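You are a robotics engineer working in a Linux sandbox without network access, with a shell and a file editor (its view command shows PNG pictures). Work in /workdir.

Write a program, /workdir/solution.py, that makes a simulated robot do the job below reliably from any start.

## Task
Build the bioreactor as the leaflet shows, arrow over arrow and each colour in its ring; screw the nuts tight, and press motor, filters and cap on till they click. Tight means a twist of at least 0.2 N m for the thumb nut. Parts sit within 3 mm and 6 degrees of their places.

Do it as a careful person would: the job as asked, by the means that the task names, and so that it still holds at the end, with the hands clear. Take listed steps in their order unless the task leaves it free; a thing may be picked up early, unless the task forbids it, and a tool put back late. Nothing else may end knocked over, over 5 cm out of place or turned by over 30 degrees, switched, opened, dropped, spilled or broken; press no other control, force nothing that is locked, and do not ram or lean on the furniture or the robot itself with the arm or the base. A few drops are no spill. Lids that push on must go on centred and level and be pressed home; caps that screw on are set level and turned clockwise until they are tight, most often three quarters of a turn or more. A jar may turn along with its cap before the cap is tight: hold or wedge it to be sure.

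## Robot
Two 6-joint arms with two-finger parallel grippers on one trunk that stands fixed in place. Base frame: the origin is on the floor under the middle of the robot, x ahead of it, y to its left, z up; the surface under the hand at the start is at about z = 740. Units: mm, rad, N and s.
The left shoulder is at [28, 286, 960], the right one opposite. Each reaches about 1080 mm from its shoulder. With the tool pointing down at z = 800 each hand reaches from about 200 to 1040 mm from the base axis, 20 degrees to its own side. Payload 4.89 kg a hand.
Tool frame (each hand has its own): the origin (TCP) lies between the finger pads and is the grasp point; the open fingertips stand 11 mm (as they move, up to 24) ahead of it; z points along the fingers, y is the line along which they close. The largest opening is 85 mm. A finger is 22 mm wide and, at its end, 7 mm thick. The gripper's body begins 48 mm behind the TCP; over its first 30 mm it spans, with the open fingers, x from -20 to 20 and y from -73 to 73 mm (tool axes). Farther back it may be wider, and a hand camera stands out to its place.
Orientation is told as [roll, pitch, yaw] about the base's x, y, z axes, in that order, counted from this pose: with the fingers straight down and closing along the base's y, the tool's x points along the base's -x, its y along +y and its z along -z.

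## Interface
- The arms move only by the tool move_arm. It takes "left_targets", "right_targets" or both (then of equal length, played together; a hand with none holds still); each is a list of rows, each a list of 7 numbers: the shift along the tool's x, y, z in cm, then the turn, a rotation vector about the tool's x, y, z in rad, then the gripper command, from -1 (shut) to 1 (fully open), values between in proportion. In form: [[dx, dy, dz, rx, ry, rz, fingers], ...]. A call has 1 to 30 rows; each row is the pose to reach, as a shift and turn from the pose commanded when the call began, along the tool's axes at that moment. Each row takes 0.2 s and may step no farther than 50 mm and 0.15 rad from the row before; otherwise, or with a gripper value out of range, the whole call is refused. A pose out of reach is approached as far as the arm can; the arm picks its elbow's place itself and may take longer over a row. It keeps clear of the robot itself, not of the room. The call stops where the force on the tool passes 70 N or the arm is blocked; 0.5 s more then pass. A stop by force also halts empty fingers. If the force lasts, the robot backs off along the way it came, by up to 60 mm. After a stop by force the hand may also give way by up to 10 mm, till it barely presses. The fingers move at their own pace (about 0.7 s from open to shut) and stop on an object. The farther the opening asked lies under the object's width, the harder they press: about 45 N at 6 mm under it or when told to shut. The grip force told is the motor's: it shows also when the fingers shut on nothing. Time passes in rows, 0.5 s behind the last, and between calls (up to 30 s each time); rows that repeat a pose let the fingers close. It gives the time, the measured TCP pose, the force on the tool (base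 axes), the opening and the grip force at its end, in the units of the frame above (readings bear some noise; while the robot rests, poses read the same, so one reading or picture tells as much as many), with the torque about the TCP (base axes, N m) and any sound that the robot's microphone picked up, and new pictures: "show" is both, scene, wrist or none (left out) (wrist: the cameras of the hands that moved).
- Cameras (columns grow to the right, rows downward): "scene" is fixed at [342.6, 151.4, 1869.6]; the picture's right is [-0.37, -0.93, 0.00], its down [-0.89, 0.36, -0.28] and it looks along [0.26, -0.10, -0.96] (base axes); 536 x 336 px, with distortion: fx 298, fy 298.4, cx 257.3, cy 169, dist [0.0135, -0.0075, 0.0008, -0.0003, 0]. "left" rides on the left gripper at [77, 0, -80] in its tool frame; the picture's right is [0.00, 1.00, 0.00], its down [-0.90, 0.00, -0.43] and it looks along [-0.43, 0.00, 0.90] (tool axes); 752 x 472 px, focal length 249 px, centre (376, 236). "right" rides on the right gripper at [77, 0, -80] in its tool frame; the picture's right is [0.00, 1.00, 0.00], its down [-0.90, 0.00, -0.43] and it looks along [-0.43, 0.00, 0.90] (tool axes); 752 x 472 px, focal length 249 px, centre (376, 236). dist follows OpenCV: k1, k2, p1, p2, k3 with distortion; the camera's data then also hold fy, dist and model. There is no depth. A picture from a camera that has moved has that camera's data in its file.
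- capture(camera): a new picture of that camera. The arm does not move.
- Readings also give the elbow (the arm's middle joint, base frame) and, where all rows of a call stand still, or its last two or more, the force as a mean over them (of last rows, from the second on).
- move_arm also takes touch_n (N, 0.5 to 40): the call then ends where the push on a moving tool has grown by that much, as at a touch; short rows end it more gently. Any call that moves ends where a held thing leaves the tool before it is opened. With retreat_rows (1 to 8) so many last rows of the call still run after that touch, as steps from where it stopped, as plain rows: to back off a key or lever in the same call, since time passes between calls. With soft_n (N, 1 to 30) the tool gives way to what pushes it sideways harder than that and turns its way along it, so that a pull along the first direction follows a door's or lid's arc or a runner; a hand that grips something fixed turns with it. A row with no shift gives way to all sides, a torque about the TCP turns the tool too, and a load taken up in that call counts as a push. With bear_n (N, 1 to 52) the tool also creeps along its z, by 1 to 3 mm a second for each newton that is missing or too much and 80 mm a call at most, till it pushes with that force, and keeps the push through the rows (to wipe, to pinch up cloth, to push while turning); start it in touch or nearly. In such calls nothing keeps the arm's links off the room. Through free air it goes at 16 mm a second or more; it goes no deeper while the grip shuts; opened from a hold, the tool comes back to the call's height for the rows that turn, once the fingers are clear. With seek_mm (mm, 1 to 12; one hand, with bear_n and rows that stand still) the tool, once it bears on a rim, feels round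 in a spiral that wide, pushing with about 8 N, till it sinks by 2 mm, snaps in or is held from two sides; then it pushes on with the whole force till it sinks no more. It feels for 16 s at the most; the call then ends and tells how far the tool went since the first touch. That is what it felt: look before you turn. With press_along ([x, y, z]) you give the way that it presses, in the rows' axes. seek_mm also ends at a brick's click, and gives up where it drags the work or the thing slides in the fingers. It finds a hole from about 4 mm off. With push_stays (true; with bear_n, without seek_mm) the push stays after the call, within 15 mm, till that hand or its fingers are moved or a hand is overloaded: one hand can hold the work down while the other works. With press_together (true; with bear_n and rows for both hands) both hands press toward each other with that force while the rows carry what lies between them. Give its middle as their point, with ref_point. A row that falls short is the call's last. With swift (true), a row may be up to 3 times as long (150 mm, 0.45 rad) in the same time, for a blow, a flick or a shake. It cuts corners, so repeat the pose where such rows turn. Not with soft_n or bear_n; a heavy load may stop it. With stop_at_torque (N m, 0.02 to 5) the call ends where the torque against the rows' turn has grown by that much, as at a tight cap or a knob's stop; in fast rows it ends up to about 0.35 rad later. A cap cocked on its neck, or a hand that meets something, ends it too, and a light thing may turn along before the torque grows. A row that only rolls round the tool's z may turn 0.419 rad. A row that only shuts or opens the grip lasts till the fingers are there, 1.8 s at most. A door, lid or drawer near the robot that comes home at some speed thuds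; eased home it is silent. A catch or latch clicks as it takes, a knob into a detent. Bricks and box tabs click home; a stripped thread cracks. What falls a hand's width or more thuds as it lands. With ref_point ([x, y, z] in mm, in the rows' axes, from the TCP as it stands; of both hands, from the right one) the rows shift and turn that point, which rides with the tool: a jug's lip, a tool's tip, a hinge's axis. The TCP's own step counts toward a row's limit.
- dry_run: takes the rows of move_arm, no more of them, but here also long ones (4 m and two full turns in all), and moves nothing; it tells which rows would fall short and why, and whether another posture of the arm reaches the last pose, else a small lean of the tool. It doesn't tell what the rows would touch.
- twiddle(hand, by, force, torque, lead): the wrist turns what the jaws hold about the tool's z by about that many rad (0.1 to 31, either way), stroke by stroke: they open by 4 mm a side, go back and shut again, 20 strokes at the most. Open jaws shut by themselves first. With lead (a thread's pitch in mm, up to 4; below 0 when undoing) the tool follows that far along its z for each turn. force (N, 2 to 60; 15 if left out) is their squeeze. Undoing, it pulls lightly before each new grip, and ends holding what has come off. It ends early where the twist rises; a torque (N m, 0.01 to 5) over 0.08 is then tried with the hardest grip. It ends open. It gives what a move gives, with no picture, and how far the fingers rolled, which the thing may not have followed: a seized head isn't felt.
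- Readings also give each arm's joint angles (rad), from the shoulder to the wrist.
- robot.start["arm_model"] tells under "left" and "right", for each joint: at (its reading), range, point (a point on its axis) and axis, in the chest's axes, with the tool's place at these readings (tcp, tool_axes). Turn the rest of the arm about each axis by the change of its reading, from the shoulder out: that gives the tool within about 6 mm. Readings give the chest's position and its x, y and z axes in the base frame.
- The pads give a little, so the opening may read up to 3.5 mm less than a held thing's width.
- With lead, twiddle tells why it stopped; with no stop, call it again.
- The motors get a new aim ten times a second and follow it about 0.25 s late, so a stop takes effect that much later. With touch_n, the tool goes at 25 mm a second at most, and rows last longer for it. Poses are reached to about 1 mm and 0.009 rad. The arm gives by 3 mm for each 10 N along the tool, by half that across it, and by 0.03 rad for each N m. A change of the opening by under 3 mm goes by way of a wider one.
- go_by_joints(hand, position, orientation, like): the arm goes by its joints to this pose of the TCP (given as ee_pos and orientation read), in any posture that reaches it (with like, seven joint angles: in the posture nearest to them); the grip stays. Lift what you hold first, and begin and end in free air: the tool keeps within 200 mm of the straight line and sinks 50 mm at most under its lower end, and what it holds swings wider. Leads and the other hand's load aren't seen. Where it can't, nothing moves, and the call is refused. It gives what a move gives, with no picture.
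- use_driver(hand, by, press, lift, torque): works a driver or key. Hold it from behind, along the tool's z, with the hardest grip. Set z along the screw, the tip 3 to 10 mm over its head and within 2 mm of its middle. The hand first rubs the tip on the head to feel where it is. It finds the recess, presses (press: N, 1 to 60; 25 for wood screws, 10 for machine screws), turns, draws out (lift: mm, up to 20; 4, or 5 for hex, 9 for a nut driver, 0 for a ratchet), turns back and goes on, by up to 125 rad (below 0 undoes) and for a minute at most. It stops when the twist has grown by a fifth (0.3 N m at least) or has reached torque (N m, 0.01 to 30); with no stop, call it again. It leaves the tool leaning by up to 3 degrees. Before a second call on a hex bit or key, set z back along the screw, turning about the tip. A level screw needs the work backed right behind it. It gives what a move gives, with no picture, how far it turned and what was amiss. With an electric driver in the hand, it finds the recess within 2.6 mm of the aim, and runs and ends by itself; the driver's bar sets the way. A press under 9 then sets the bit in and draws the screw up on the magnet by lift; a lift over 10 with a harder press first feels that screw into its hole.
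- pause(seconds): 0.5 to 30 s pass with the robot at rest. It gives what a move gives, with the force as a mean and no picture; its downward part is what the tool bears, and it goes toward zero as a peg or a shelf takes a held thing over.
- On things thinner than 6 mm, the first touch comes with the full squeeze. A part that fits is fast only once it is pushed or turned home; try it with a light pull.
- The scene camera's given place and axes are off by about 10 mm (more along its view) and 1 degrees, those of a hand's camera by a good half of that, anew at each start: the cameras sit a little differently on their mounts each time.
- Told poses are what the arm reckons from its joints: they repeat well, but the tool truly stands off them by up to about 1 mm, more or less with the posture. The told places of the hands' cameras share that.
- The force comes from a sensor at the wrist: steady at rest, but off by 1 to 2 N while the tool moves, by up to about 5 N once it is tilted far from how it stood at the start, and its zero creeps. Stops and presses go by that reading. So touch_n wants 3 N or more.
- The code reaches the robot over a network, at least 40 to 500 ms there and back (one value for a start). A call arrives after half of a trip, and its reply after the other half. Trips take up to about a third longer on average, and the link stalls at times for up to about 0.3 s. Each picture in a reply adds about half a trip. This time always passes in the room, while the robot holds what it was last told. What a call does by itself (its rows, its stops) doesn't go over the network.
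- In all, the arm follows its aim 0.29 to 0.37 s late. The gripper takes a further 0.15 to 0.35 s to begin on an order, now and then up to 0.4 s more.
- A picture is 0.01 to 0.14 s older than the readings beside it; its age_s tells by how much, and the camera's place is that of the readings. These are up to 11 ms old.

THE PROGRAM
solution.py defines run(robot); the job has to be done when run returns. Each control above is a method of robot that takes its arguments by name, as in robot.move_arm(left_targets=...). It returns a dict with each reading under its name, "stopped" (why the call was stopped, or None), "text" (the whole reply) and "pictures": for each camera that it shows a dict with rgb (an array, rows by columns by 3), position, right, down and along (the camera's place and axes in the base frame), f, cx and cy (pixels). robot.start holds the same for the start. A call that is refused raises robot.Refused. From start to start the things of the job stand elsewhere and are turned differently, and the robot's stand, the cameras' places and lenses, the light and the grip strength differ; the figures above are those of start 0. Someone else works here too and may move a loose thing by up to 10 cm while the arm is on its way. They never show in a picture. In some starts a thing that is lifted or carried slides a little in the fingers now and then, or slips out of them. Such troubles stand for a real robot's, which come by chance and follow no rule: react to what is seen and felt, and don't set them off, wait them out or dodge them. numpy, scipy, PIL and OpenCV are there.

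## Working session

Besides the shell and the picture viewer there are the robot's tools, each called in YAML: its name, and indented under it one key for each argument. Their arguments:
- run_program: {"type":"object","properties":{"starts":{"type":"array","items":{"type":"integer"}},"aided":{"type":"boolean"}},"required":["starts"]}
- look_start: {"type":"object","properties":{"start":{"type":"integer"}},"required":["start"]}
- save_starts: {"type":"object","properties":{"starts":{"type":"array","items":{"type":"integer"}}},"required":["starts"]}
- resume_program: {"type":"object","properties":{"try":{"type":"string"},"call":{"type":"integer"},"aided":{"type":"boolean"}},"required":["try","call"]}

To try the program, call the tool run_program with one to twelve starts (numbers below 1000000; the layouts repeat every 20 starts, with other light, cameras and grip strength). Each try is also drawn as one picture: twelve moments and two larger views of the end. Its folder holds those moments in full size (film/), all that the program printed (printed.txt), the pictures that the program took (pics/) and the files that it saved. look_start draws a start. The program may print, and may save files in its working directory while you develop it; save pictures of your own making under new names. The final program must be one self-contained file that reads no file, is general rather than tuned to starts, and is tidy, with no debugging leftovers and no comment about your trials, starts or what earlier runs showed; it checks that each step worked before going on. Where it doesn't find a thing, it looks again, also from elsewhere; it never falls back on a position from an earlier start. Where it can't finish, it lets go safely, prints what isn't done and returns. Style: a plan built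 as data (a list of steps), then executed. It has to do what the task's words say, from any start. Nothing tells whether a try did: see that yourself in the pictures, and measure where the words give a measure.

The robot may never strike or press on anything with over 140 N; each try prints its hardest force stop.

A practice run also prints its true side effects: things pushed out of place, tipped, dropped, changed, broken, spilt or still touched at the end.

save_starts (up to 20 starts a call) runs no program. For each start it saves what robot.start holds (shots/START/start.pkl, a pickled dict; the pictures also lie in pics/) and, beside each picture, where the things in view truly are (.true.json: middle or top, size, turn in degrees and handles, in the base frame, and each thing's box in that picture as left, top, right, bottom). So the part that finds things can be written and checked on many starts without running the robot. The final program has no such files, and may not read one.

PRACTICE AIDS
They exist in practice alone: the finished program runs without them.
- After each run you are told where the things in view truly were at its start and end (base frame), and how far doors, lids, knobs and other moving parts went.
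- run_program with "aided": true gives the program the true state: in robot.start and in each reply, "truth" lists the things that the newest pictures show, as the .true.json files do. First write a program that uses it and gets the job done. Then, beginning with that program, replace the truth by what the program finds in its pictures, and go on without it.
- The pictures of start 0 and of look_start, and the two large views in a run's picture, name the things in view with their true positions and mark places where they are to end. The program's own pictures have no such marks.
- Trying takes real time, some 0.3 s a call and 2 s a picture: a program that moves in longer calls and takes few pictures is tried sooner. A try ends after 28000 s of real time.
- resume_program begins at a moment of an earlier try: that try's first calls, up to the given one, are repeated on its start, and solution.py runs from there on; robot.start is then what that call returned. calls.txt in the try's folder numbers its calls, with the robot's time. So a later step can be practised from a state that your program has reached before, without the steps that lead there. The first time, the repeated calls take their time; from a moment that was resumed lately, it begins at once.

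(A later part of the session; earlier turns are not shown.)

```bash
cd /workdir && ls && wc -l src/*.py && cat src/a_head.py src/b_geom.py src/c_parts.py
```

```text
dev.py
devlog.py
ex.py
lg
lib0.py
mk.py
pics
runs
shots
solution.py
src
start0
tmp
tools.py
   14 src/a_head.py
  177 src/b_geom.py
  129 src/c_parts.py
  217 src/d_vision.py
  189 src/e_find.py
  160 src/f_hand.py
  151 src/g_plan.py
  371 src/h_build.py
 1408 total
"""Builds the bench bioreactor of the leaflet with two arms and their hand cameras.

Every part is a set of tubes and boxes. The same shapes serve to find the part in
pictures, to keep the hands clear of it, and to check that it sits in its place.
Lengths are in mm, angles in rad, poses are 4 x 4 matrices in the base frame.
"""
from collections import namedtuple
from functools import cached_property, lru_cache
from itertools import product

import cv2
import numpy as np
from scipy.spatial.transform import Rotation

# ----------------------------------------------------------------------------- geometry

UP = np.array([0.0, 0.0, 1.0])
Tube = namedtuple("Tube", "colour r z0 z1 bore x y", defaults=(0.0, 0.0, 0.0))
Box = namedtuple("Box", "colour x0 x1 y0 y1 z0 z1")
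Line = namedtuple("Line", "colour a b")


def shift(x=0.0, y=0.0, z=0.0):
    pose = np.eye(4)
    pose[:3, 3] = x, y, z
    return pose


def turn(x=0.0, y=0.0, z=0.0):
    pose = np.eye(4)
    pose[:3, :3] = Rotation.from_rotvec([x, y, z]).as_matrix()
    return pose


def inverse(pose):
    return np.linalg.inv(pose)


def carry(pose, points):
    return np.asarray(points, float) @ pose[:3, :3].T + pose[:3, 3]


def rotvec(pose):
    return Rotation.from_matrix(pose[:3, :3]).as_rotvec()


def heading(pose):
    return np.arctan2(pose[1, 0], pose[0, 0])


def lean(pose):
    return np.arccos(np.clip(pose[2, 2], -1, 1))


def wrap(angle):
    return (angle + np.pi) % (2 * np.pi) - np.pi


def unit(v):
    return v / (np.linalg.norm(v, axis=-1, keepdims=True) + 1e-12)


def polar(r, degrees):
    return r * np.cos(np.radians(degrees)), r * np.sin(np.radians(degrees))


def ramp(value, low, high):
    return np.clip((value - low) / (high - low), 0, 1)


def nudged(pose, step):
    """The pose shifted by step[:3] and turned about its own origin by step[3:], in base axes."""
    new = turn(*step[3:]) @ pose
    new[:3, 3] = pose[:3, 3] + step[:3]
    return new


def slab(origin, rays, low, high):
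    a, b = (low - origin) / rays, (high - origin) / rays
    return np.minimum(a, b), np.maximum(a, b)


class Body:
    """A rigid thing: its solids in its own frame, and its pose."""

    def __init__(self, name, solids, pose=None):
        self.name, self.solids, self.pose = name, solids, pose
        self.tubes = np.array([s[1:] for s in solids if isinstance(s, Tube)], float).reshape(-1, 6)
        self.boxes = np.array([s[1:] for s in solids if isinstance(s, Box)], float).reshape(-1, 6)
        r, z0, z1, _, x, y = self.tubes.T
        bounds = np.vstack([np.c_[x - r, x + r, y - r, y + r, z0, z1], self.boxes])
        self.low, self.high = bounds[:, ::2].min(0), bounds[:, 1::2].max(0)
        self.radius = np.linalg.norm(self.high - self.low) / 2
        self.round = not len(self.boxes) and not self.tubes[:, 4:].any()

    def at(self, pose):
        return Body(self.name, self.solids, pose)

    @property
    def place(self):
        return self.pose[:3, 3]

    @property
    def middle(self):
        return carry(self.pose, (self.low + self.high) / 2)

    def hides(self, eye, points, grow):
        """Which points lie behind this body, grown by some mm, as seen from the eye."""
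        rays = points - eye
        along = np.clip(rays @ (self.middle - eye) / np.sum(rays ** 2, 1), 0, 1)
        near = np.linalg.norm(eye + along[:, None] * rays - self.middle, axis=1) < self.radius + abs(grow)
        hidden = np.zeros(len(points), bool)
        if not near.any():
            return hidden
        o = carry(inverse(self.pose), eye)
        d = (rays[near] @ self.pose[:3, :3] + 1e-9).T[:, :, None]
        spans = [slab(o[k], d[k], self.boxes[:, 2 * k] - grow, self.boxes[:, 2 * k + 1] + grow) for k in range(3)]
        enter, leave = np.max([s[0] for s in spans], 0), np.min([s[1] for s in spans], 0)
        hit = np.any((enter < np.minimum(leave, 1)) & (leave > 0), 1)
        r, z0, z1, bore, x, y = self.tubes.T
        flat = d[0] ** 2 + d[1] ** 2
        mid = ((x - o[0]) * d[0] + (y - o[1]) * d[1]) / flat
        miss = (x - o[0]) ** 2 + (y - o[1]) ** 2 - mid ** 2 * flat
        outer = np.sqrt(np.maximum((r + grow) ** 2 - miss, 0) / flat)
        inner = np.sqrt(np.maximum(np.where(bore > 0, bore - grow, 0) ** 2 - miss, 0) / flat)
        enter, leave = slab(o[2], d[2], z0 - grow, z1 + grow)
        enter, leave = np.maximum(enter, mid - outer), np.minimum(leave, mid + outer)
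        enter = np.where(abs(enter - mid) < inner, mid + inner, enter)
        thick = z1 - z0 + 2 * grow > 0
        hidden[near] = hit | np.any((enter < np.minimum(leave, 1)) & (leave > 0) & thick, 1)
        return hidden

    def gap(self, points):
        """Distance of each point from the body; below zero inside it."""
        p = carry(inverse(self.pose), points)
        r, z0, z1, bore, x, y = self.tubes.T
        out = np.hypot(p[:, :1] - x, p[:, 1:2] - y)
        across = np.maximum(out - r, np.where(bore > 0, bore - out, -np.inf))
        height = np.maximum(z0 - p[:, 2:], p[:, 2:] - z1)
        tubes = np.hypot(np.maximum(across, 0), np.maximum(height, 0)) + np.minimum(np.maximum(across, height), 0)
        q = np.maximum(self.boxes[:, ::2] - p[:, None], p[:, None] - self.boxes[:, 1::2])
        boxes = np.linalg.norm(np.maximum(q, 0), axis=2) + np.minimum(q.max(2), 0)
        return np.hstack([tubes, boxes]).min(1)

    def skin(self, spacing):
        """Points all over the surface, in the body's frame."""
        def steps(a, b):
            return np.linspace(a, b, int(np.ceil((b - a) / spacing)) + 1)
        points = []
        for r, z0, z1, bore, x, y in self.tubes:
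            rings = [(r, z) for z in steps(z0, z1)] + [(s, z) for s in steps(bore, r)[:-1] for z in (z0, z1)]
            points += [circle(s, z, x, y, spacing)[0] for s, z in rings]
        for box in self.boxes:
            grid = np.stack(np.meshgrid(*[steps(*box[k:k + 2]) for k in (0, 2, 4)]), -1).reshape(-1, 3)
            points.append(grid[np.any((grid == box[::2]) | (grid == box[1::2]), 1)])
        return np.vstack(points)

    def outline(self, eye, spacing):
        """Points on the edges that may show from the eye, and the edges' directions (own frame)."""
        eye = carry(inverse(self.pose), eye)
        edges = []
        for s in self.solids:
            if s.colour is None:
                continue
            if isinstance(s, Tube):
                edges += [circle(r, z, s.x, s.y, spacing) for r in {s.r, s.bore} - {0} for z in {s.z0, s.z1}]
                bearing = np.arctan2(eye[1] - s.y, eye[0] - s.x)
                graze = np.arccos(min(1, s.r / (np.hypot(eye[0] - s.x, eye[1] - s.y) + 1e-9)))
                for a in (bearing - graze, bearing + graze) if graze > 0 and s.z1 - s.z0 > 2 else ():
                    x, y = s.x + s.r * np.cos(a), s.y + s.r * np.sin(a)
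                    edges.append(segment((x, y, s.z0), (x, y, s.z1), spacing))
            elif isinstance(s, Line):
                edges.append(segment(s.a, s.b, spacing))
            else:
                corners = np.array([[x, y, z] for x in s[1:3] for y in s[3:5] for z in s[5:7]])
                edges += [segment(corners[i], corners[i | bit], spacing)
                          for i in range(8) for bit in (1, 2, 4) if not i & bit]
        return np.vstack([e[0] for e in edges]), np.vstack([e[1] for e in edges])


def circle(r, z, x, y, spacing):
    a = np.linspace(0, 2 * np.pi, int(np.clip(2 * np.pi * r / spacing, 8, 96)), endpoint=False)
    return np.c_[x + r * np.cos(a), y + r * np.sin(a), z + 0 * a], np.c_[-np.sin(a), np.cos(a), 0 * a]


def segment(a, b, spacing):
    a, b = np.array(a, float), np.array(b, float)
    n = int(min(np.linalg.norm(b - a) / spacing, 30))
    return a + ((np.arange(n) + 0.5) / max(n, 1))[:, None] * (b - a), np.tile(unit(b - a), (n, 1))


# ----------------------------------------------------------------------------- the parts

TABLE = 740.0
STUDS = [polar(72, a) for a in (90, 215, 325)]
PORTS = {c: polar(38, 60 * k) for k, c in enumerate(("yellow", "purple", "dark", "green", "red", "blue"))}
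PORT_BORES = dict(yellow=4.5, purple=4.5, dark=6.6, green=4.5, red=7.6, blue=7.6)
RINGS = dict(green=(126, 48), yellow=(126, 0), blue=(126, -48))
RACK_HOLES = dict(red=(-75, -24), blue=(-25, -24), yellow=(25, -24), green=(75, -24), purple=(75, 24),
                  dark=(20, 24), tan=(-50, 24))
DECK, RACK_TOP = 24.0, 107.0
NUTS = ("nut 1", "nut 2", "nut 3")


def bottle(colour):
    return [Tube("label", 16.5, 0, 53), Tube(None, 14, 53, 60), Tube(colour, 12, 60, 73)]


def probe(colour, r):
    return [Tube("steel", r, 0, 79), Tube(colour, 8, 79, 109), Tube("steel", 5, 109, 119)]


def pipe(colour, length):
    return [Tube("steel", 3, 0, length), Tube(colour, 8, length, length + 20),
            Tube("steel", 3, length + 20, length + 30)]


def air_filter(colour):
    return [Tube("white", 6, 0, 11.5), Tube(None, 13.5, 11.5, 12.5), Tube(colour, 14, 12.5, 19.2),
            Tube("white", 14, 20, 20), Tube("white", 3, 20, 32)]


def on_leaflet(y, up):
    return up / 2, y, 12 + up * np.sqrt(0.75)


def frame_lines(y0, y1, up0, up1):
    corners = [on_leaflet(*c) for c in ((y0, up0), (y1, up0), (y1, up1), (y0, up1))]
    return [Line("print", corners[k - 1], corners[k]) for k in range(4)]


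SHAPES = {
    "stand": [Box("slate", -96, 154, -88, 92, 6, DECK), Tube("steel", 62, DECK, 42, 57.5)]
    + [Tube(c, 21.5, DECK, 38, 17.8, *xy) for c, xy in RINGS.items()]
    + [Tube("steel", r, z0, z1, 0, *xy) for xy in STUDS for r, z0, z1 in ((5, DECK, 116), (3, 116, 137))],
    "rack": [Box("white", -108.5, 108.5, -52.5, 52.5, 92, RACK_TOP), Box(None, -107, 107, -51, 51, 0, 92)],
    "leaflet": [Box(None, 3 + 0.577 * z, 175, -209, 209, z - 10, z + 12) for z in range(0, 260, 12)]
    + frame_lines(-166, -71, 9, 77) + frame_lines(-202, 202, 5, 267) + frame_lines(-202, 202, 92, 179),
    "head plate": [Tube("steel", 84, 0, 8, 18), Tube("steel", 22, 8, 25, 18)]
    + [Tube(c, 10.4, 8, 12, PORT_BORES[c], *xy) for c, xy in PORTS.items()]
    + [Tube("dark", 3.55, 8, 8, 0, *xy) for xy in STUDS],
    "strip": [Box("steel", -80, 80, -15, 15, 0, 9)] + [Tube("steel", 2.3, 9, 12, 0, x) for x in (-55, 0, 55)],
    "vessel": [Tube(None, 54.5, 0, 86, 52), Tube(None, 62, 86, 90, 52), Tube("glass", 62, 90, 90, 52),
               Tube("glass", 54.5, 0, 0)],
    "gasket": [Tube("red", 50, 0, 9, 47), Tube("red", 62, 9, 12, 47)],
    "stirrer": [Tube(None, 16, 0, 13), Tube("steel", 3, 13, 76), Tube("tan", 17.5, 76, 97), Tube("tan", 20.5, 97, 101),
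                Tube("tan", 14.5, 101, 118), Tube("steel", 4.5, 118, 128)],
    "temperature probe": probe("yellow", 3), "oxygen probe": probe("blue", 6), "acidity probe": probe("red", 6),
    "condenser": [Tube("steel", 5, 0, 15), Tube("dark", 10, 17, 29), Tube("steel", 10, 29, 64),
                  Tube("steel", 3, 64, 75)],
    "sampling pipe": pipe("purple", 71), "sparger": pipe("green", 83),
    "green bottle": bottle("green"), "yellow bottle": bottle("yellow"), "blue bottle": bottle("blue"),
    "motor": [Tube("steel", 15.5, 0, 10), Tube("dark", 15.5, 10, 46), Tube("dark", 13.5, 46, 48),
              Tube("steel", 4, 48, 53)],
    **{nut: [Tube(None, 7.5, 0, 5), Tube("dark", 13.3, 5, 16, 3.2)] for nut in NUTS},
    "cap": [Tube("purple", 5.5, 0, 8), Tube("purple", 6.5, 8, 18)],
    "exhaust filter": air_filter("dark"), "air filter": air_filter("green"),
}


@lru_cache(maxsize=None)
def part_skin(name):
    return Body(name, SHAPES[name]).skin(12)


def spot(colour, inner, outer, z, x=0.0, y=0.0):
    """A ring of colour, and its surround that is of another."""
    return [Mark(colour, inner, outer, x, y, z, 1), Mark(colour, outer + 3, outer + 9, x, y, z, -1)]


def seat_depth(name):
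    """How far a probe or pipe hangs below its collar."""
    return SHAPES[name][0].z1


Mark = namedtuple("Mark", "colour inner outer x y z weight")
RACKED = {"temperature probe": "yellow", "oxygen probe": "blue", "acidity probe": "red",
          "condenser": "dark", "sampling pipe": "purple", "sparger": "green"}
MARKS = {
    "stand": [m for c, xy in RINGS.items() for m in spot(c, 15, 22, 36, *xy)],
    "rack": [m for n, c in RACKED.items() if c != "dark" for m in spot(c, 0, 8, RACK_TOP + 15, *RACK_HOLES[c])],
    "leaflet": [Mark("dark", inner, outer, *on_leaflet(y, up), weight) for inner, outer, y, up, weight in (
        (0, 16, 30, 33, 1), (0, 9, -155, 25, 0.5), (0, 9, -155, 62, 0.5), (0, 6, -78, 16, 0.5), (0, 6, -78, 70, 0.5),
        (0, 14, -42, 45, -1), (0, 14, 98, 45, -1), (0, 10, -186, 45, -1))],
    "strip": [Mark("glass", 0, 2, x, y, 10, 1 if abs(y) == 15 else -1) for x in (-70, -28, 28, 70) for y in (-26, -15, 0, 15, 26)]
    + [Mark("glass", 0, 2, x, 0, 10, 2) for x in (-80, -55, 0, 55, 80)],
    "head plate": [m for c, xy in PORTS.items() for m in spot(c, 4, 10, 12, *xy)],
    "gasket": spot("red", 48, 61, 11),
    "vessel": [Mark("glass", 56, 63, 0, 0, 90, 1), Mark("glass", 66, 72, 0, 0, 90, -0.5), Mark("glass", 42, 49, 0, 0, 90, -0.5)],
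    "stirrer": spot("tan", 0, 17, 102),
    **{f"{c} bottle": spot(c, 0, 12, 69) for c in RINGS},
    "motor": spot("dark", 5, 15, 40),
    **{nut: spot("dark", 0, 13, 12) for nut in NUTS},
    "cap": spot("purple", 0, 6, 12),
    "air filter": spot("white", 0, 13, 20), "exhaust filter": spot("white", 0, 13, 20),
}


def fingertip(width):
    """How far the fingertips stand ahead of the TCP at this opening."""
    return np.sqrt(57.15 ** 2 - (width / 2 - 4.9) ** 2) - 32


def gripper(width, pose=None):
    """The fingers and their links in the tool frame, with the pads' clean edges as lines."""
    tip, w = fingertip(width), width / 2
    boxes = [(11, w, w + 7, tip - 37.5, tip), (8, w + 7, w + 14, tip - 40, tip - 6),
             (15, w, w + 22, tip - 50, tip - 38), (15, w + 15, w + 35, tip - 58, tip - 43),
             (20, min(w, 15), w + 14, -60, tip - 48), (11, w + 22, 48 + 0.7 * w, -60, tip - 55),
             (20, 0, 68 + 0.2 * w, -93, -58)]
    lines = [((x, y, tip - 36), (x, y, tip - 6)) for x, y in ((-11, w), (11, w + 1.45), (11, w + 6.65))]
    lines += [((-6, w, tip - 0.2), (6, w, tip - 0.2)), ((11, w + 2, tip - 37.5), (11, w + 6, tip - 37.5)),
              ((11, w + 1, tip - 3.3), (11, w + 6, tip - 3.3))]
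    solids = [Box(None, -20, 20, -30, 30, -100, -48)]
    for side in (1, -1):
        solids += [Box(None, -x, x, *sorted((side * y0, side * y1)), z0, z1) for x, y0, y1, z0, z1 in boxes]
        solids += [Line("dark", *(np.array(ends) * [1, side, 1])) for ends in lines]
    return Body("gripper", solids, pose)
```

```bash
cd /workdir && cat src/d_vision.py src/e_find.py
```

```text
# ----------------------------------------------------------------------------- pictures

HUES = dict(red=(4, 14), yellow=(46, 13), green=(135, 32), blue=(216, 20), purple=(280, 26), tan=(36, 12))
TINTS = (*HUES, "dark", "white")
FLAT = np.array([30, 30, 0.01, 1e-5, 1e-5, 0.2])
FREE = np.array([10, 10, 10, 0.2, 0.2, 0.2])


class Camera:
    """A hand camera: its pose in the tool frame, first as told and then as calibration finds it."""

    def __init__(self, picture, tool):
        told = shift(*picture["position"])
        told[:3, :3] = Rotation.from_matrix(np.array([picture[k] for k in ("right", "down", "along")]).T).as_matrix()
        self.mount = inverse(tool) @ told
        self.grey = None


class View:
    """One picture of a hand camera, with the hand as it stood."""

    def __init__(self, picture, camera, hand):
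        self.rgb = picture["rgb"]
        self.f, self.centre = picture["f"], np.array([picture["cx"], picture["cy"]])
        self.camera, self.hand = camera, hand
        self.maps = {}

    @property
    def pose(self):
        return self.hand.pose @ self.camera.mount

    @property
    def eye(self):
        return self.pose[:3, 3]

    def pixels(self, points):
        pose = self.pose
        q = (points - pose[:3, 3]) @ pose[:3, :3]
        return self.centre + self.f * q[..., :2] / np.maximum(q[..., 2:], 1e-3)

    def inside(self, uv, margin=5):
        return np.all((uv > margin) & (uv < np.array(self.rgb.shape[1::-1]) - 1 - margin), -1)

    def shows(self, points, others=(), grow=1.5):
        """Which points are in the picture and hidden neither by the hand nor by other bodies."""
        seen = self.inside(self.pixels(points))
        eye = self.eye
        for body in [self.hand, *others]:
            if seen.any() and body.name != "vessel":
                seen[seen] = ~body.hides(eye, points[seen], grow)
        return seen

    def table_pixels(self):
        x, y = np.meshgrid(np.arange(450, 1000, 12.0), np.arange(-550, 550, 12.0))
        points = np.c_[x.ravel(), y.ravel(), np.full(x.size, TABLE)]
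        uv = self.pixels(points[self.shows(points)]).astype(int)
        return self.rgb[uv[:, 1], uv[:, 0]]

    @cached_property
    def smooth(self):
        """The picture, slightly blurred, with the table's grey at 1 in every channel."""
        return cv2.GaussianBlur(self.rgb.astype(np.float32) / self.camera.grey, (0, 0), 0.7)

    def open_pixels(self, bodies, cell):
        """For each pixel: 1 where none of the bodies shows, else 0."""
        height, width = self.rgb.shape[:2]
        uv = np.stack(np.meshgrid(np.arange(cell / 2, width, cell), np.arange(cell / 2, height, cell)), -1)
        rays = np.dstack([(uv - self.centre) / self.f, np.ones(uv.shape[:2])])
        eye, far = self.eye, carry(self.pose, 1500 * rays.reshape(-1, 3))
        mask = np.ones(len(far), np.uint8)
        for body in bodies:
            mask[body.hides(eye, far, 3.0)] = 0
        return cv2.resize(mask.reshape(uv.shape[:2]), (width, height), interpolation=cv2.INTER_NEAREST)

    @cached_property
    def free(self):
        return self.open_pixels([self.hand], 8)

    def likeness(self, colour):
        """For each pixel, from 0 to 255, how much it looks like this colour."""
        if colour not in self.maps:
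            hue, saturation, value = cv2.split(cv2.cvtColor(self.smooth, cv2.COLOR_RGB2HSV))
            if colour in HUES:
                middle, width = HUES[colour]
                like = ramp(abs((hue - middle + 180) % 360 - 180), 1.5 * width, width) * ramp(value * saturation, 0.05, 0.12)
                if colour == "tan":
                    like *= ramp(saturation, 0.15, 0.25) * ramp(saturation, 0.68, 0.55)
                else:
                    like *= ramp(saturation, *((0.4, 0.55) if colour == "yellow" else (0.25, 0.42)))
            elif colour == "white":
                like = ramp(value, 0.85, 1.15) * ramp(saturation, 0.3, 0.18)
            elif colour == "glass":
                like = ramp(np.hypot(*np.gradient(value)), 0.008, 0.03)
            else:
                like = ramp(value, 0.75, 0.55) * ramp(value * saturation, 0.2, 0.12)
            self.maps[colour] = (like * 255).astype(np.uint8) * self.free
        return self.maps[colour]


def sample(image, uv):
    uv = uv.astype(np.float32)
    return cv2.remap(image, uv[..., 0], uv[..., 1], cv2.INTER_LINEAR, borderMode=cv2.BORDER_REPLICATE)


def visible_edges(body, view, others):
    """Edge points of the body that the view shows: own frame, pixels, and normals in the picture."""
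    eye = view.eye
    scale = np.linalg.norm(body.middle - eye) / view.f
    own, along = body.outline(eye, 3 * scale)
    points = carry(body.pose, own)
    if body.name == "gripper":
        seen = view.inside(view.pixels(points))
    else:
        seen = view.shows(points, [b for b in others if b.name != body.name])
    if body.name not in ("vessel", "gripper") and seen.any():
        seen[seen] = ~body.hides(eye, points[seen], -0.25)
    points, along = points[seen], along[seen] @ body.pose[:3, :3].T
    uv = view.pixels(points)
    tangent = unit(view.pixels(points + 0.1 * along) - uv)
    return own[seen], uv, tangent[:, ::-1] * [1, -1]


def contrast(view, uv, normal, offsets):
    """The picture's contrast across edges, at offsets (pixels) along their normals."""
    at = uv[:, None] + offsets[:, None] * normal[:, None]
    across, along = 0.6 * normal[:, None], normal[:, None, ::-1] * [1, -1]
    step = sum(sample(view.smooth, at + k * along + across) - sample(view.smooth, at + k * along - across)
               for k in (-1, 0, 1))
    return np.linalg.norm(step, axis=2) / 3


Match = namedtuple("Match", "body view own normal target weight")


def match_edges(body, view, others, reach):
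    """Pairs the body's edge points with the picture's edges within reach (pixels)."""
    own, uv, normal = visible_edges(body, view, others)
    if len(own) < 6:
        return None
    offsets = np.arange(-reach - 0.5, reach + 0.6, 0.5)
    strength = contrast(view, uv, normal, offsets)
    left, mid, right = strength[:, :-2], strength[:, 1:-1], strength[:, 2:]
    peaks = mid * ((mid >= left) & (mid > right))
    best = np.argmax(np.sqrt(peaks) * np.exp(-0.5 * (offsets[1:-1] / reach) ** 2), 1)
    pick = np.arange(len(own)), best
    bend = np.minimum(left[pick] + right[pick] - 2 * mid[pick], -1e-6)
    offset = offsets[best + 1] + np.clip(0.25 * (left[pick] - right[pick]) / bend, -0.25, 0.25)
    faint = 0.35 if body.name == "vessel" else 1.0
    weight = ramp(peaks[pick], 0.025 * faint, 0.15 * faint)
    return Match(body, view, own, normal, np.sum(uv * normal, 1) + offset, weight)


def misfit(match):
    points = carry(match.body.pose, match.own)
    return np.sum(match.view.pixels(points) * match.normal, 1) - match.target, points


def fit(bodies, views, others=(), freedom=FLAT, reaches=(4, 2.5, 1.5), pivot=None, calibrate=False):
    """Moves the bodies, and with calibrate the cameras' mounts, until edges and pictures agree.

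    freedom gives the expected size of the shift and turn along each axis of the base, or of the pivot frame.
    """
    cameras = list(dict.fromkeys(v.camera for v in views)) if calibrate else []
    slot = {id(thing): slice(6 * k, 6 * k + 6) for k, thing in enumerate([*bodies, *cameras])}
    prior = np.diag(np.concatenate([freedom] * len(bodies) + [[8, 8, 8, 0.015, 0.015, 0.015]] * len(cameras)) ** -2.0)
    if pivot is not None:
        lever = np.eye(6)
        lever[:3, 3:] = np.cross(np.eye(3), bodies[0].place - pivot[:3, 3])
        lever = np.kron(np.eye(2), pivot[:3, :3].T) @ lever
        prior = lever.T @ prior @ lever
    for body in bodies:
        spin = np.r_[0, 0, 0, 1e4 * body.round * body.pose[:3, 2]]
        prior[slot[id(body)], slot[id(body)]] += np.outer(spin, spin)
    moved = np.zeros(len(prior))
    for reach in reaches:
        pairs = [(b, v, others) for v in views for b in bodies] + [(v.hand, v, ()) for v in views if calibrate]
        matches = [m for m in (match_edges(*pair, reach) for pair in pairs) if m]
        for _ in range(4):
            system, pull = prior.copy(), -prior @ moved
            for m in matches:
                error, points = misfit(m)
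                axes = m.view.pose[:3, :3]
                q = (points - m.view.eye) @ axes
                g = m.view.f / q[:, 2:] * np.c_[m.normal, -np.sum(m.normal * q[:, :2], 1) / q[:, 2]]
                blocks = {id(m.body): np.c_[g @ axes.T, np.cross(points - m.body.place, g @ axes.T)],
                          id(m.view.camera): -np.c_[g, np.cross(q, g)]}
                blocks = [(slot[key], block) for key, block in blocks.items() if key in slot]
                weight = m.weight / (1 + (error / (0.3 * reach)) ** 2) ** 2
                for rows, a in blocks:
                    pull[rows] -= a.T @ (weight * error)
                    for columns, b in blocks:
                        system[rows, columns] += a.T @ (weight[:, None] * b)
            step = np.linalg.solve(system, pull)
            moved += step
            for body in bodies:
                body.pose = nudged(body.pose, step[slot[id(body)]])
            for camera in cameras:
                part = step[slot[id(camera)]]
                camera.mount = camera.mount @ shift(*part[:3]) @ turn(*part[3:])


def prepare_camera(views):
    """From one camera's views of the table: its grey, and a first correction of its mount by the open fingers."""
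    view = views[0]
    colours = np.vstack([v.table_pixels() for v in views]).astype(np.float32)
    low, high = np.percentile(colours.sum(1), [45, 80])
    view.camera.grey = colours[(colours.sum(1) >= low) & (colours.sum(1) <= high)].mean(0)
    mean = np.mean([np.sqrt(v.rgb.mean(2, dtype=np.float32)) for v in views], 0)
    slopes = np.dstack(np.gradient(cv2.GaussianBlur(mean, (0, 0), 2.0))[::-1])
    own, _, normal = visible_edges(view.hand, view, ())
    points = carry(inverse(view.camera.mount), own)
    offsets = np.mgrid[-22:23:1.5, -22:23:1.5, -22:23:1.5].reshape(3, -1).T
    q = points - offsets[:, None]
    across = np.sum(sample(slopes, view.centre + view.f * q[..., :2] / q[..., 2:]) * normal, 2)
    view.camera.mount = view.camera.mount @ shift(*offsets[np.sqrt(abs(across)).sum(1).argmax()])


# ----------------------------------------------------------------------------- finding things

WORKSPACE = np.array([[340.0, -660.0], [1140.0, 700.0]])


class Mosaic:
    """Several views laid over each other on level slices, where a thing is sharp at its own height only."""

    def __init__(self, views, ignored=(), area=WORKSPACE, cell=2.5):
        self.views, self.cell, self.corner = views, cell, area[0]
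        self.masks = [view.free * view.open_pixels(ignored, 4) for view in views]
        self.x, self.y = np.meshgrid(*[np.arange(*area[:, k], cell, dtype=np.float32) for k in (0, 1)])
        self.slices = {}

    def slice(self, colour, z):
        if (colour, z) not in self.slices:
            total, weights = np.zeros_like(self.x), np.full_like(self.x, 0.05)
            for view, mask in zip(self.views, self.masks):
                eye, axes = view.eye.astype(np.float32), view.pose[:3, :3]
                lens = np.array([[view.f, 0, view.centre[0]], [0, view.f, view.centre[1]], [0, 0, 1]])
                warp = lens @ axes.T @ np.c_[self.cell * np.eye(3, 2), np.r_[self.corner, TABLE + z] - eye]
                both = cv2.warpPerspective(cv2.merge([view.likeness(colour) * mask, 255 * mask]), warp, self.x.shape[::-1],
                                           flags=cv2.INTER_LINEAR | cv2.WARP_INVERSE_MAP)
                offset = self.x - eye[0], self.y - eye[1], np.float32(TABLE + z) - eye[2]
                ahead = sum(o * float(a) for o, a in zip(offset, axes[:, 2])) > 20
                weight = ahead * (160000 / (sum(o * o for o in offset) + 40000)) ** 2 / 255
                total += weight * both[..., 0]
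                weights += weight * both[..., 1]
            self.slices[colour, z] = total / weights
        return self.slices[colour, z]

    def response(self, mark):
        n = int(mark.outer / self.cell) + 1
        r = self.cell * np.hypot(*np.mgrid[-n:n + 1, -n:n + 1])
        kernel = ramp(r, mark.inner - 1.5, mark.inner + 1) * ramp(r, mark.outer + 1.5, mark.outer - 1)
        return cv2.filter2D(self.slice(mark.colour, round(mark.z)), -1, mark.weight * kernel / kernel.sum())

    def candidates(self, marks, yaws=(0.0,), count=6):
        """The level poses at which the marks show best, with their scores."""
        spots = {}
        for mark in marks:
            spots[mark.x, mark.y] = spots.get((mark.x, mark.y), 0) + self.response(mark)
        best, best_yaw = np.full_like(self.x, -9), np.zeros_like(self.x)
        for yaw in yaws:
            score = sum(cv2.warpAffine(image, np.c_[np.eye(2), -carry(turn(z=yaw), [*xy, 0])[:2] / self.cell], image.shape[::-1])
                        for xy, image in spots.items())
            best_yaw[score > best] = yaw
            best = np.maximum(best, score)
        best /= sum(max(m.weight, 0) for m in marks)
        found = []
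        for _ in range(count):
            at = np.unravel_index(best.argmax(), best.shape)
            found.append((best[at], shift(self.x[at], self.y[at], TABLE) @ turn(z=best_yaw[at])))
            best[np.hypot(self.x - self.x[at], self.y - self.y[at]) < 18] = -9
        return found


@lru_cache(maxsize=None)
def solid_skin(solid):
    return Body("solid", [solid]).skin(4)


def colour_support(body, views, others, colours=TINTS):
    """How much of the body's coloured surface shows its colour in the views."""
    total = count = 0.0
    for solid in body.solids:
        if isinstance(solid, Tube) and solid.colour in colours:
            points = carry(body.pose, solid_skin(solid))
            for view in views:
                seen = points[view.shows(points, [b for b in others if b.name != body.name])]
                seen = seen[~body.hides(view.eye, seen, -0.3)] if len(seen) else seen
                if len(seen):
                    weight = (300 / np.linalg.norm(body.middle - view.eye)) ** 2
                    total += weight * sample(view.likeness(solid.colour), view.pixels(seen)[None]).sum(dtype=float) / 255
                    count += weight * len(seen)
    return total / (count + 2)


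def edge_support(body, views, others):
    """How much of the body's outline lies on edges of the views, and how many points tell."""
    matches = [m for m in (match_edges(body, view, others, 2) for view in views) if m]
    count = sum(len(m.weight) for m in matches)
    return sum(m.weight @ ramp(abs(misfit(m)[0]), 1.4, 0.7) for m in matches) / (count + 5), count


def tumbled(body, views, seed, key):
    """The poses, near a seed for the middle of its key solid, in which a body's colours fit the views best."""
    rng = np.random.default_rng(0)
    centre = np.array([0, 0, (key.z0 + key.z1) / 2])
    skins = [(s.colour if s.colour in TINTS else "glass", solid_skin(s) - centre) for s in body.solids if s.colour]
    skins = [(colour, points[rng.choice(len(points), 40)]) for colour, points in skins]
    places, axes = seed + rng.normal(0, 3, (1200, 3)), unit(rng.normal(size=(1200, 3)))
    for spread in (1, 0.6, 0.4, 0.25, 0.15):
        across = unit(np.cross(UP, axes))
        frames = np.stack([np.cross(across, axes), across, axes], 1)
        score = 0.0
        for colour, own in skins:
            points = places[:, None] + own @ frames
            pixels = [view.pixels(points) for view in views]
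            like = sum(sample(v.likeness(colour), uv) / 255 for v, uv in zip(views, pixels))
            seen = sum(sample(v.free, uv) * v.inside(uv) for v, uv in zip(views, pixels))
            score += (1 + (colour == key.colour)) * np.mean(np.minimum(like, seen) / (seen + 0.3), 1)
            score -= 0.05 * np.maximum(TABLE - 2 - points[..., 2].min(1), 0)
        best = np.argsort(-score)[:30]
        pose = shift(*places[best[0]])
        pose[:3, :3] = frames[best[0]].T
        best = np.repeat(best, 15)
        places = places[best] + rng.normal(0, 4 * spread, (len(best), 3))
        axes = unit(axes[best] + rng.normal(0, 0.2 * spread, (len(best), 3)))
    return [pose @ turn(y=flip) @ shift(*-centre) for flip in (0, np.pi)]


class Scene:
    """Where everything is believed to be."""

    def __init__(self):
        self.bodies, self.witnesses = {}, {}

    def __getitem__(self, name):
        return self.bodies[name]

    def add(self, body, views):
        self.bodies[body.name], self.witnesses[body.name] = body, nearest_views(body.middle, views, 4)

    def but(self, *names):
        return [body for name, body in self.bodies.items() if name not in names]

    def trust(self, body, views):
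        """From 0 to 1, how well the views bear out a body's outline and colours."""
        others = self.but(body.name)
        edges = edge_support(body, views, others)[0]
        if not any(isinstance(s, Tube) and s.colour in TINTS for s in body.solids):
            return edges
        return min(edges, 0.2 + colour_support(body, views, others))

    def impossible(self, body, slack):
        """Whether a body would reach into the table or another thing by more than slack."""
        core = carry(body.pose, part_skin(body.name))
        if body.name != "leaflet" and core[:, 2].min() < TABLE - 2 * slack:
            return True
        return any(other.gap(core).min() < -slack for other in self.but(body.name))

    def best(self, name, poses, views, freedom, enough=0.66, slack=4):
        """The best borne out of a part's possible poses after fitting, with its trust."""
        ranked = [(0.0, None)]
        for pose in poses:
            body = Body(name, SHAPES[name], pose)
            near = nearest_views(body.middle, views)
            if near and not self.impossible(body, 2 * slack):
                fit([body], near, self.but(name), freedom, (5, 3, 2, 1.5))
                ranked.append((0.0 if self.impossible(body, slack) else self.trust(body, near), body))
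                if ranked[-1][0] > enough:
                    break
        return max(ranked, key=lambda entry: entry[0])

    def find_standing(self, name, mosaic):
        marks = MARKS[name]
        turning = any(m.x or m.y for m in marks)
        found = mosaic.candidates(marks, np.radians(np.arange(0, 360, 3)) if turning else (0.0,), 3 if turning else 12)
        return self.best(name, [pose for score, pose in found if score > 0.15], mosaic.views, FLAT)

    def find_fallen(self, name, mosaic):
        body = Body(name, SHAPES[name])
        key = max((s for s in body.solids if s.colour in TINTS),
                  key=lambda s: (s.colour in HUES, s.r * (s.z1 - s.z0 + 5)))
        seeds = [(score, pose[:3, 3] + z * UP) for z in (12, 30, 55, 85, 115, 140, 165)
                 for score, pose in mosaic.candidates(spot(key.colour, key.bore * (key.bore > 9), key.r, z), count=8)]
        poses, tried = [], []
        for score, seed in sorted(seeds, key=lambda entry: -entry[0]):
            free = all(other.gap(seed[None])[0] > 3 for other in self.but(name))
            if free and score > 0.2 and len(tried) < 6 and all(np.linalg.norm(seed - t) > 35 for t in tried):
                tried.append(seed)
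                poses += tumbled(body, nearest_views(seed, mosaic.views), seed, key)
        trust, body = self.best(name, poses, mosaic.views, FREE)
        return self.polished(body, mosaic.views) if body else (trust, body)

    def polished(self, body, views):
        """The best of several fits of a tilted body from slightly different beginnings, with its trust."""
        steps = np.random.default_rng(0).normal(0, [1, 1, 1, 0.07, 0.07, 0.07], (12, 6))
        top = shift(z=0.75 * body.high[2])
        poses = [body.pose] + [nudged(body.pose @ top, step) @ inverse(top) for step in steps]
        return self.best(body.name, poses, views, FREE, enough=1)


def nearest_views(point, views, count=6):
    showing = [view for view in views if view.shows(point[None])[0]]
    return sorted(showing, key=lambda view: np.linalg.norm(view.eye - point))[:count]
```

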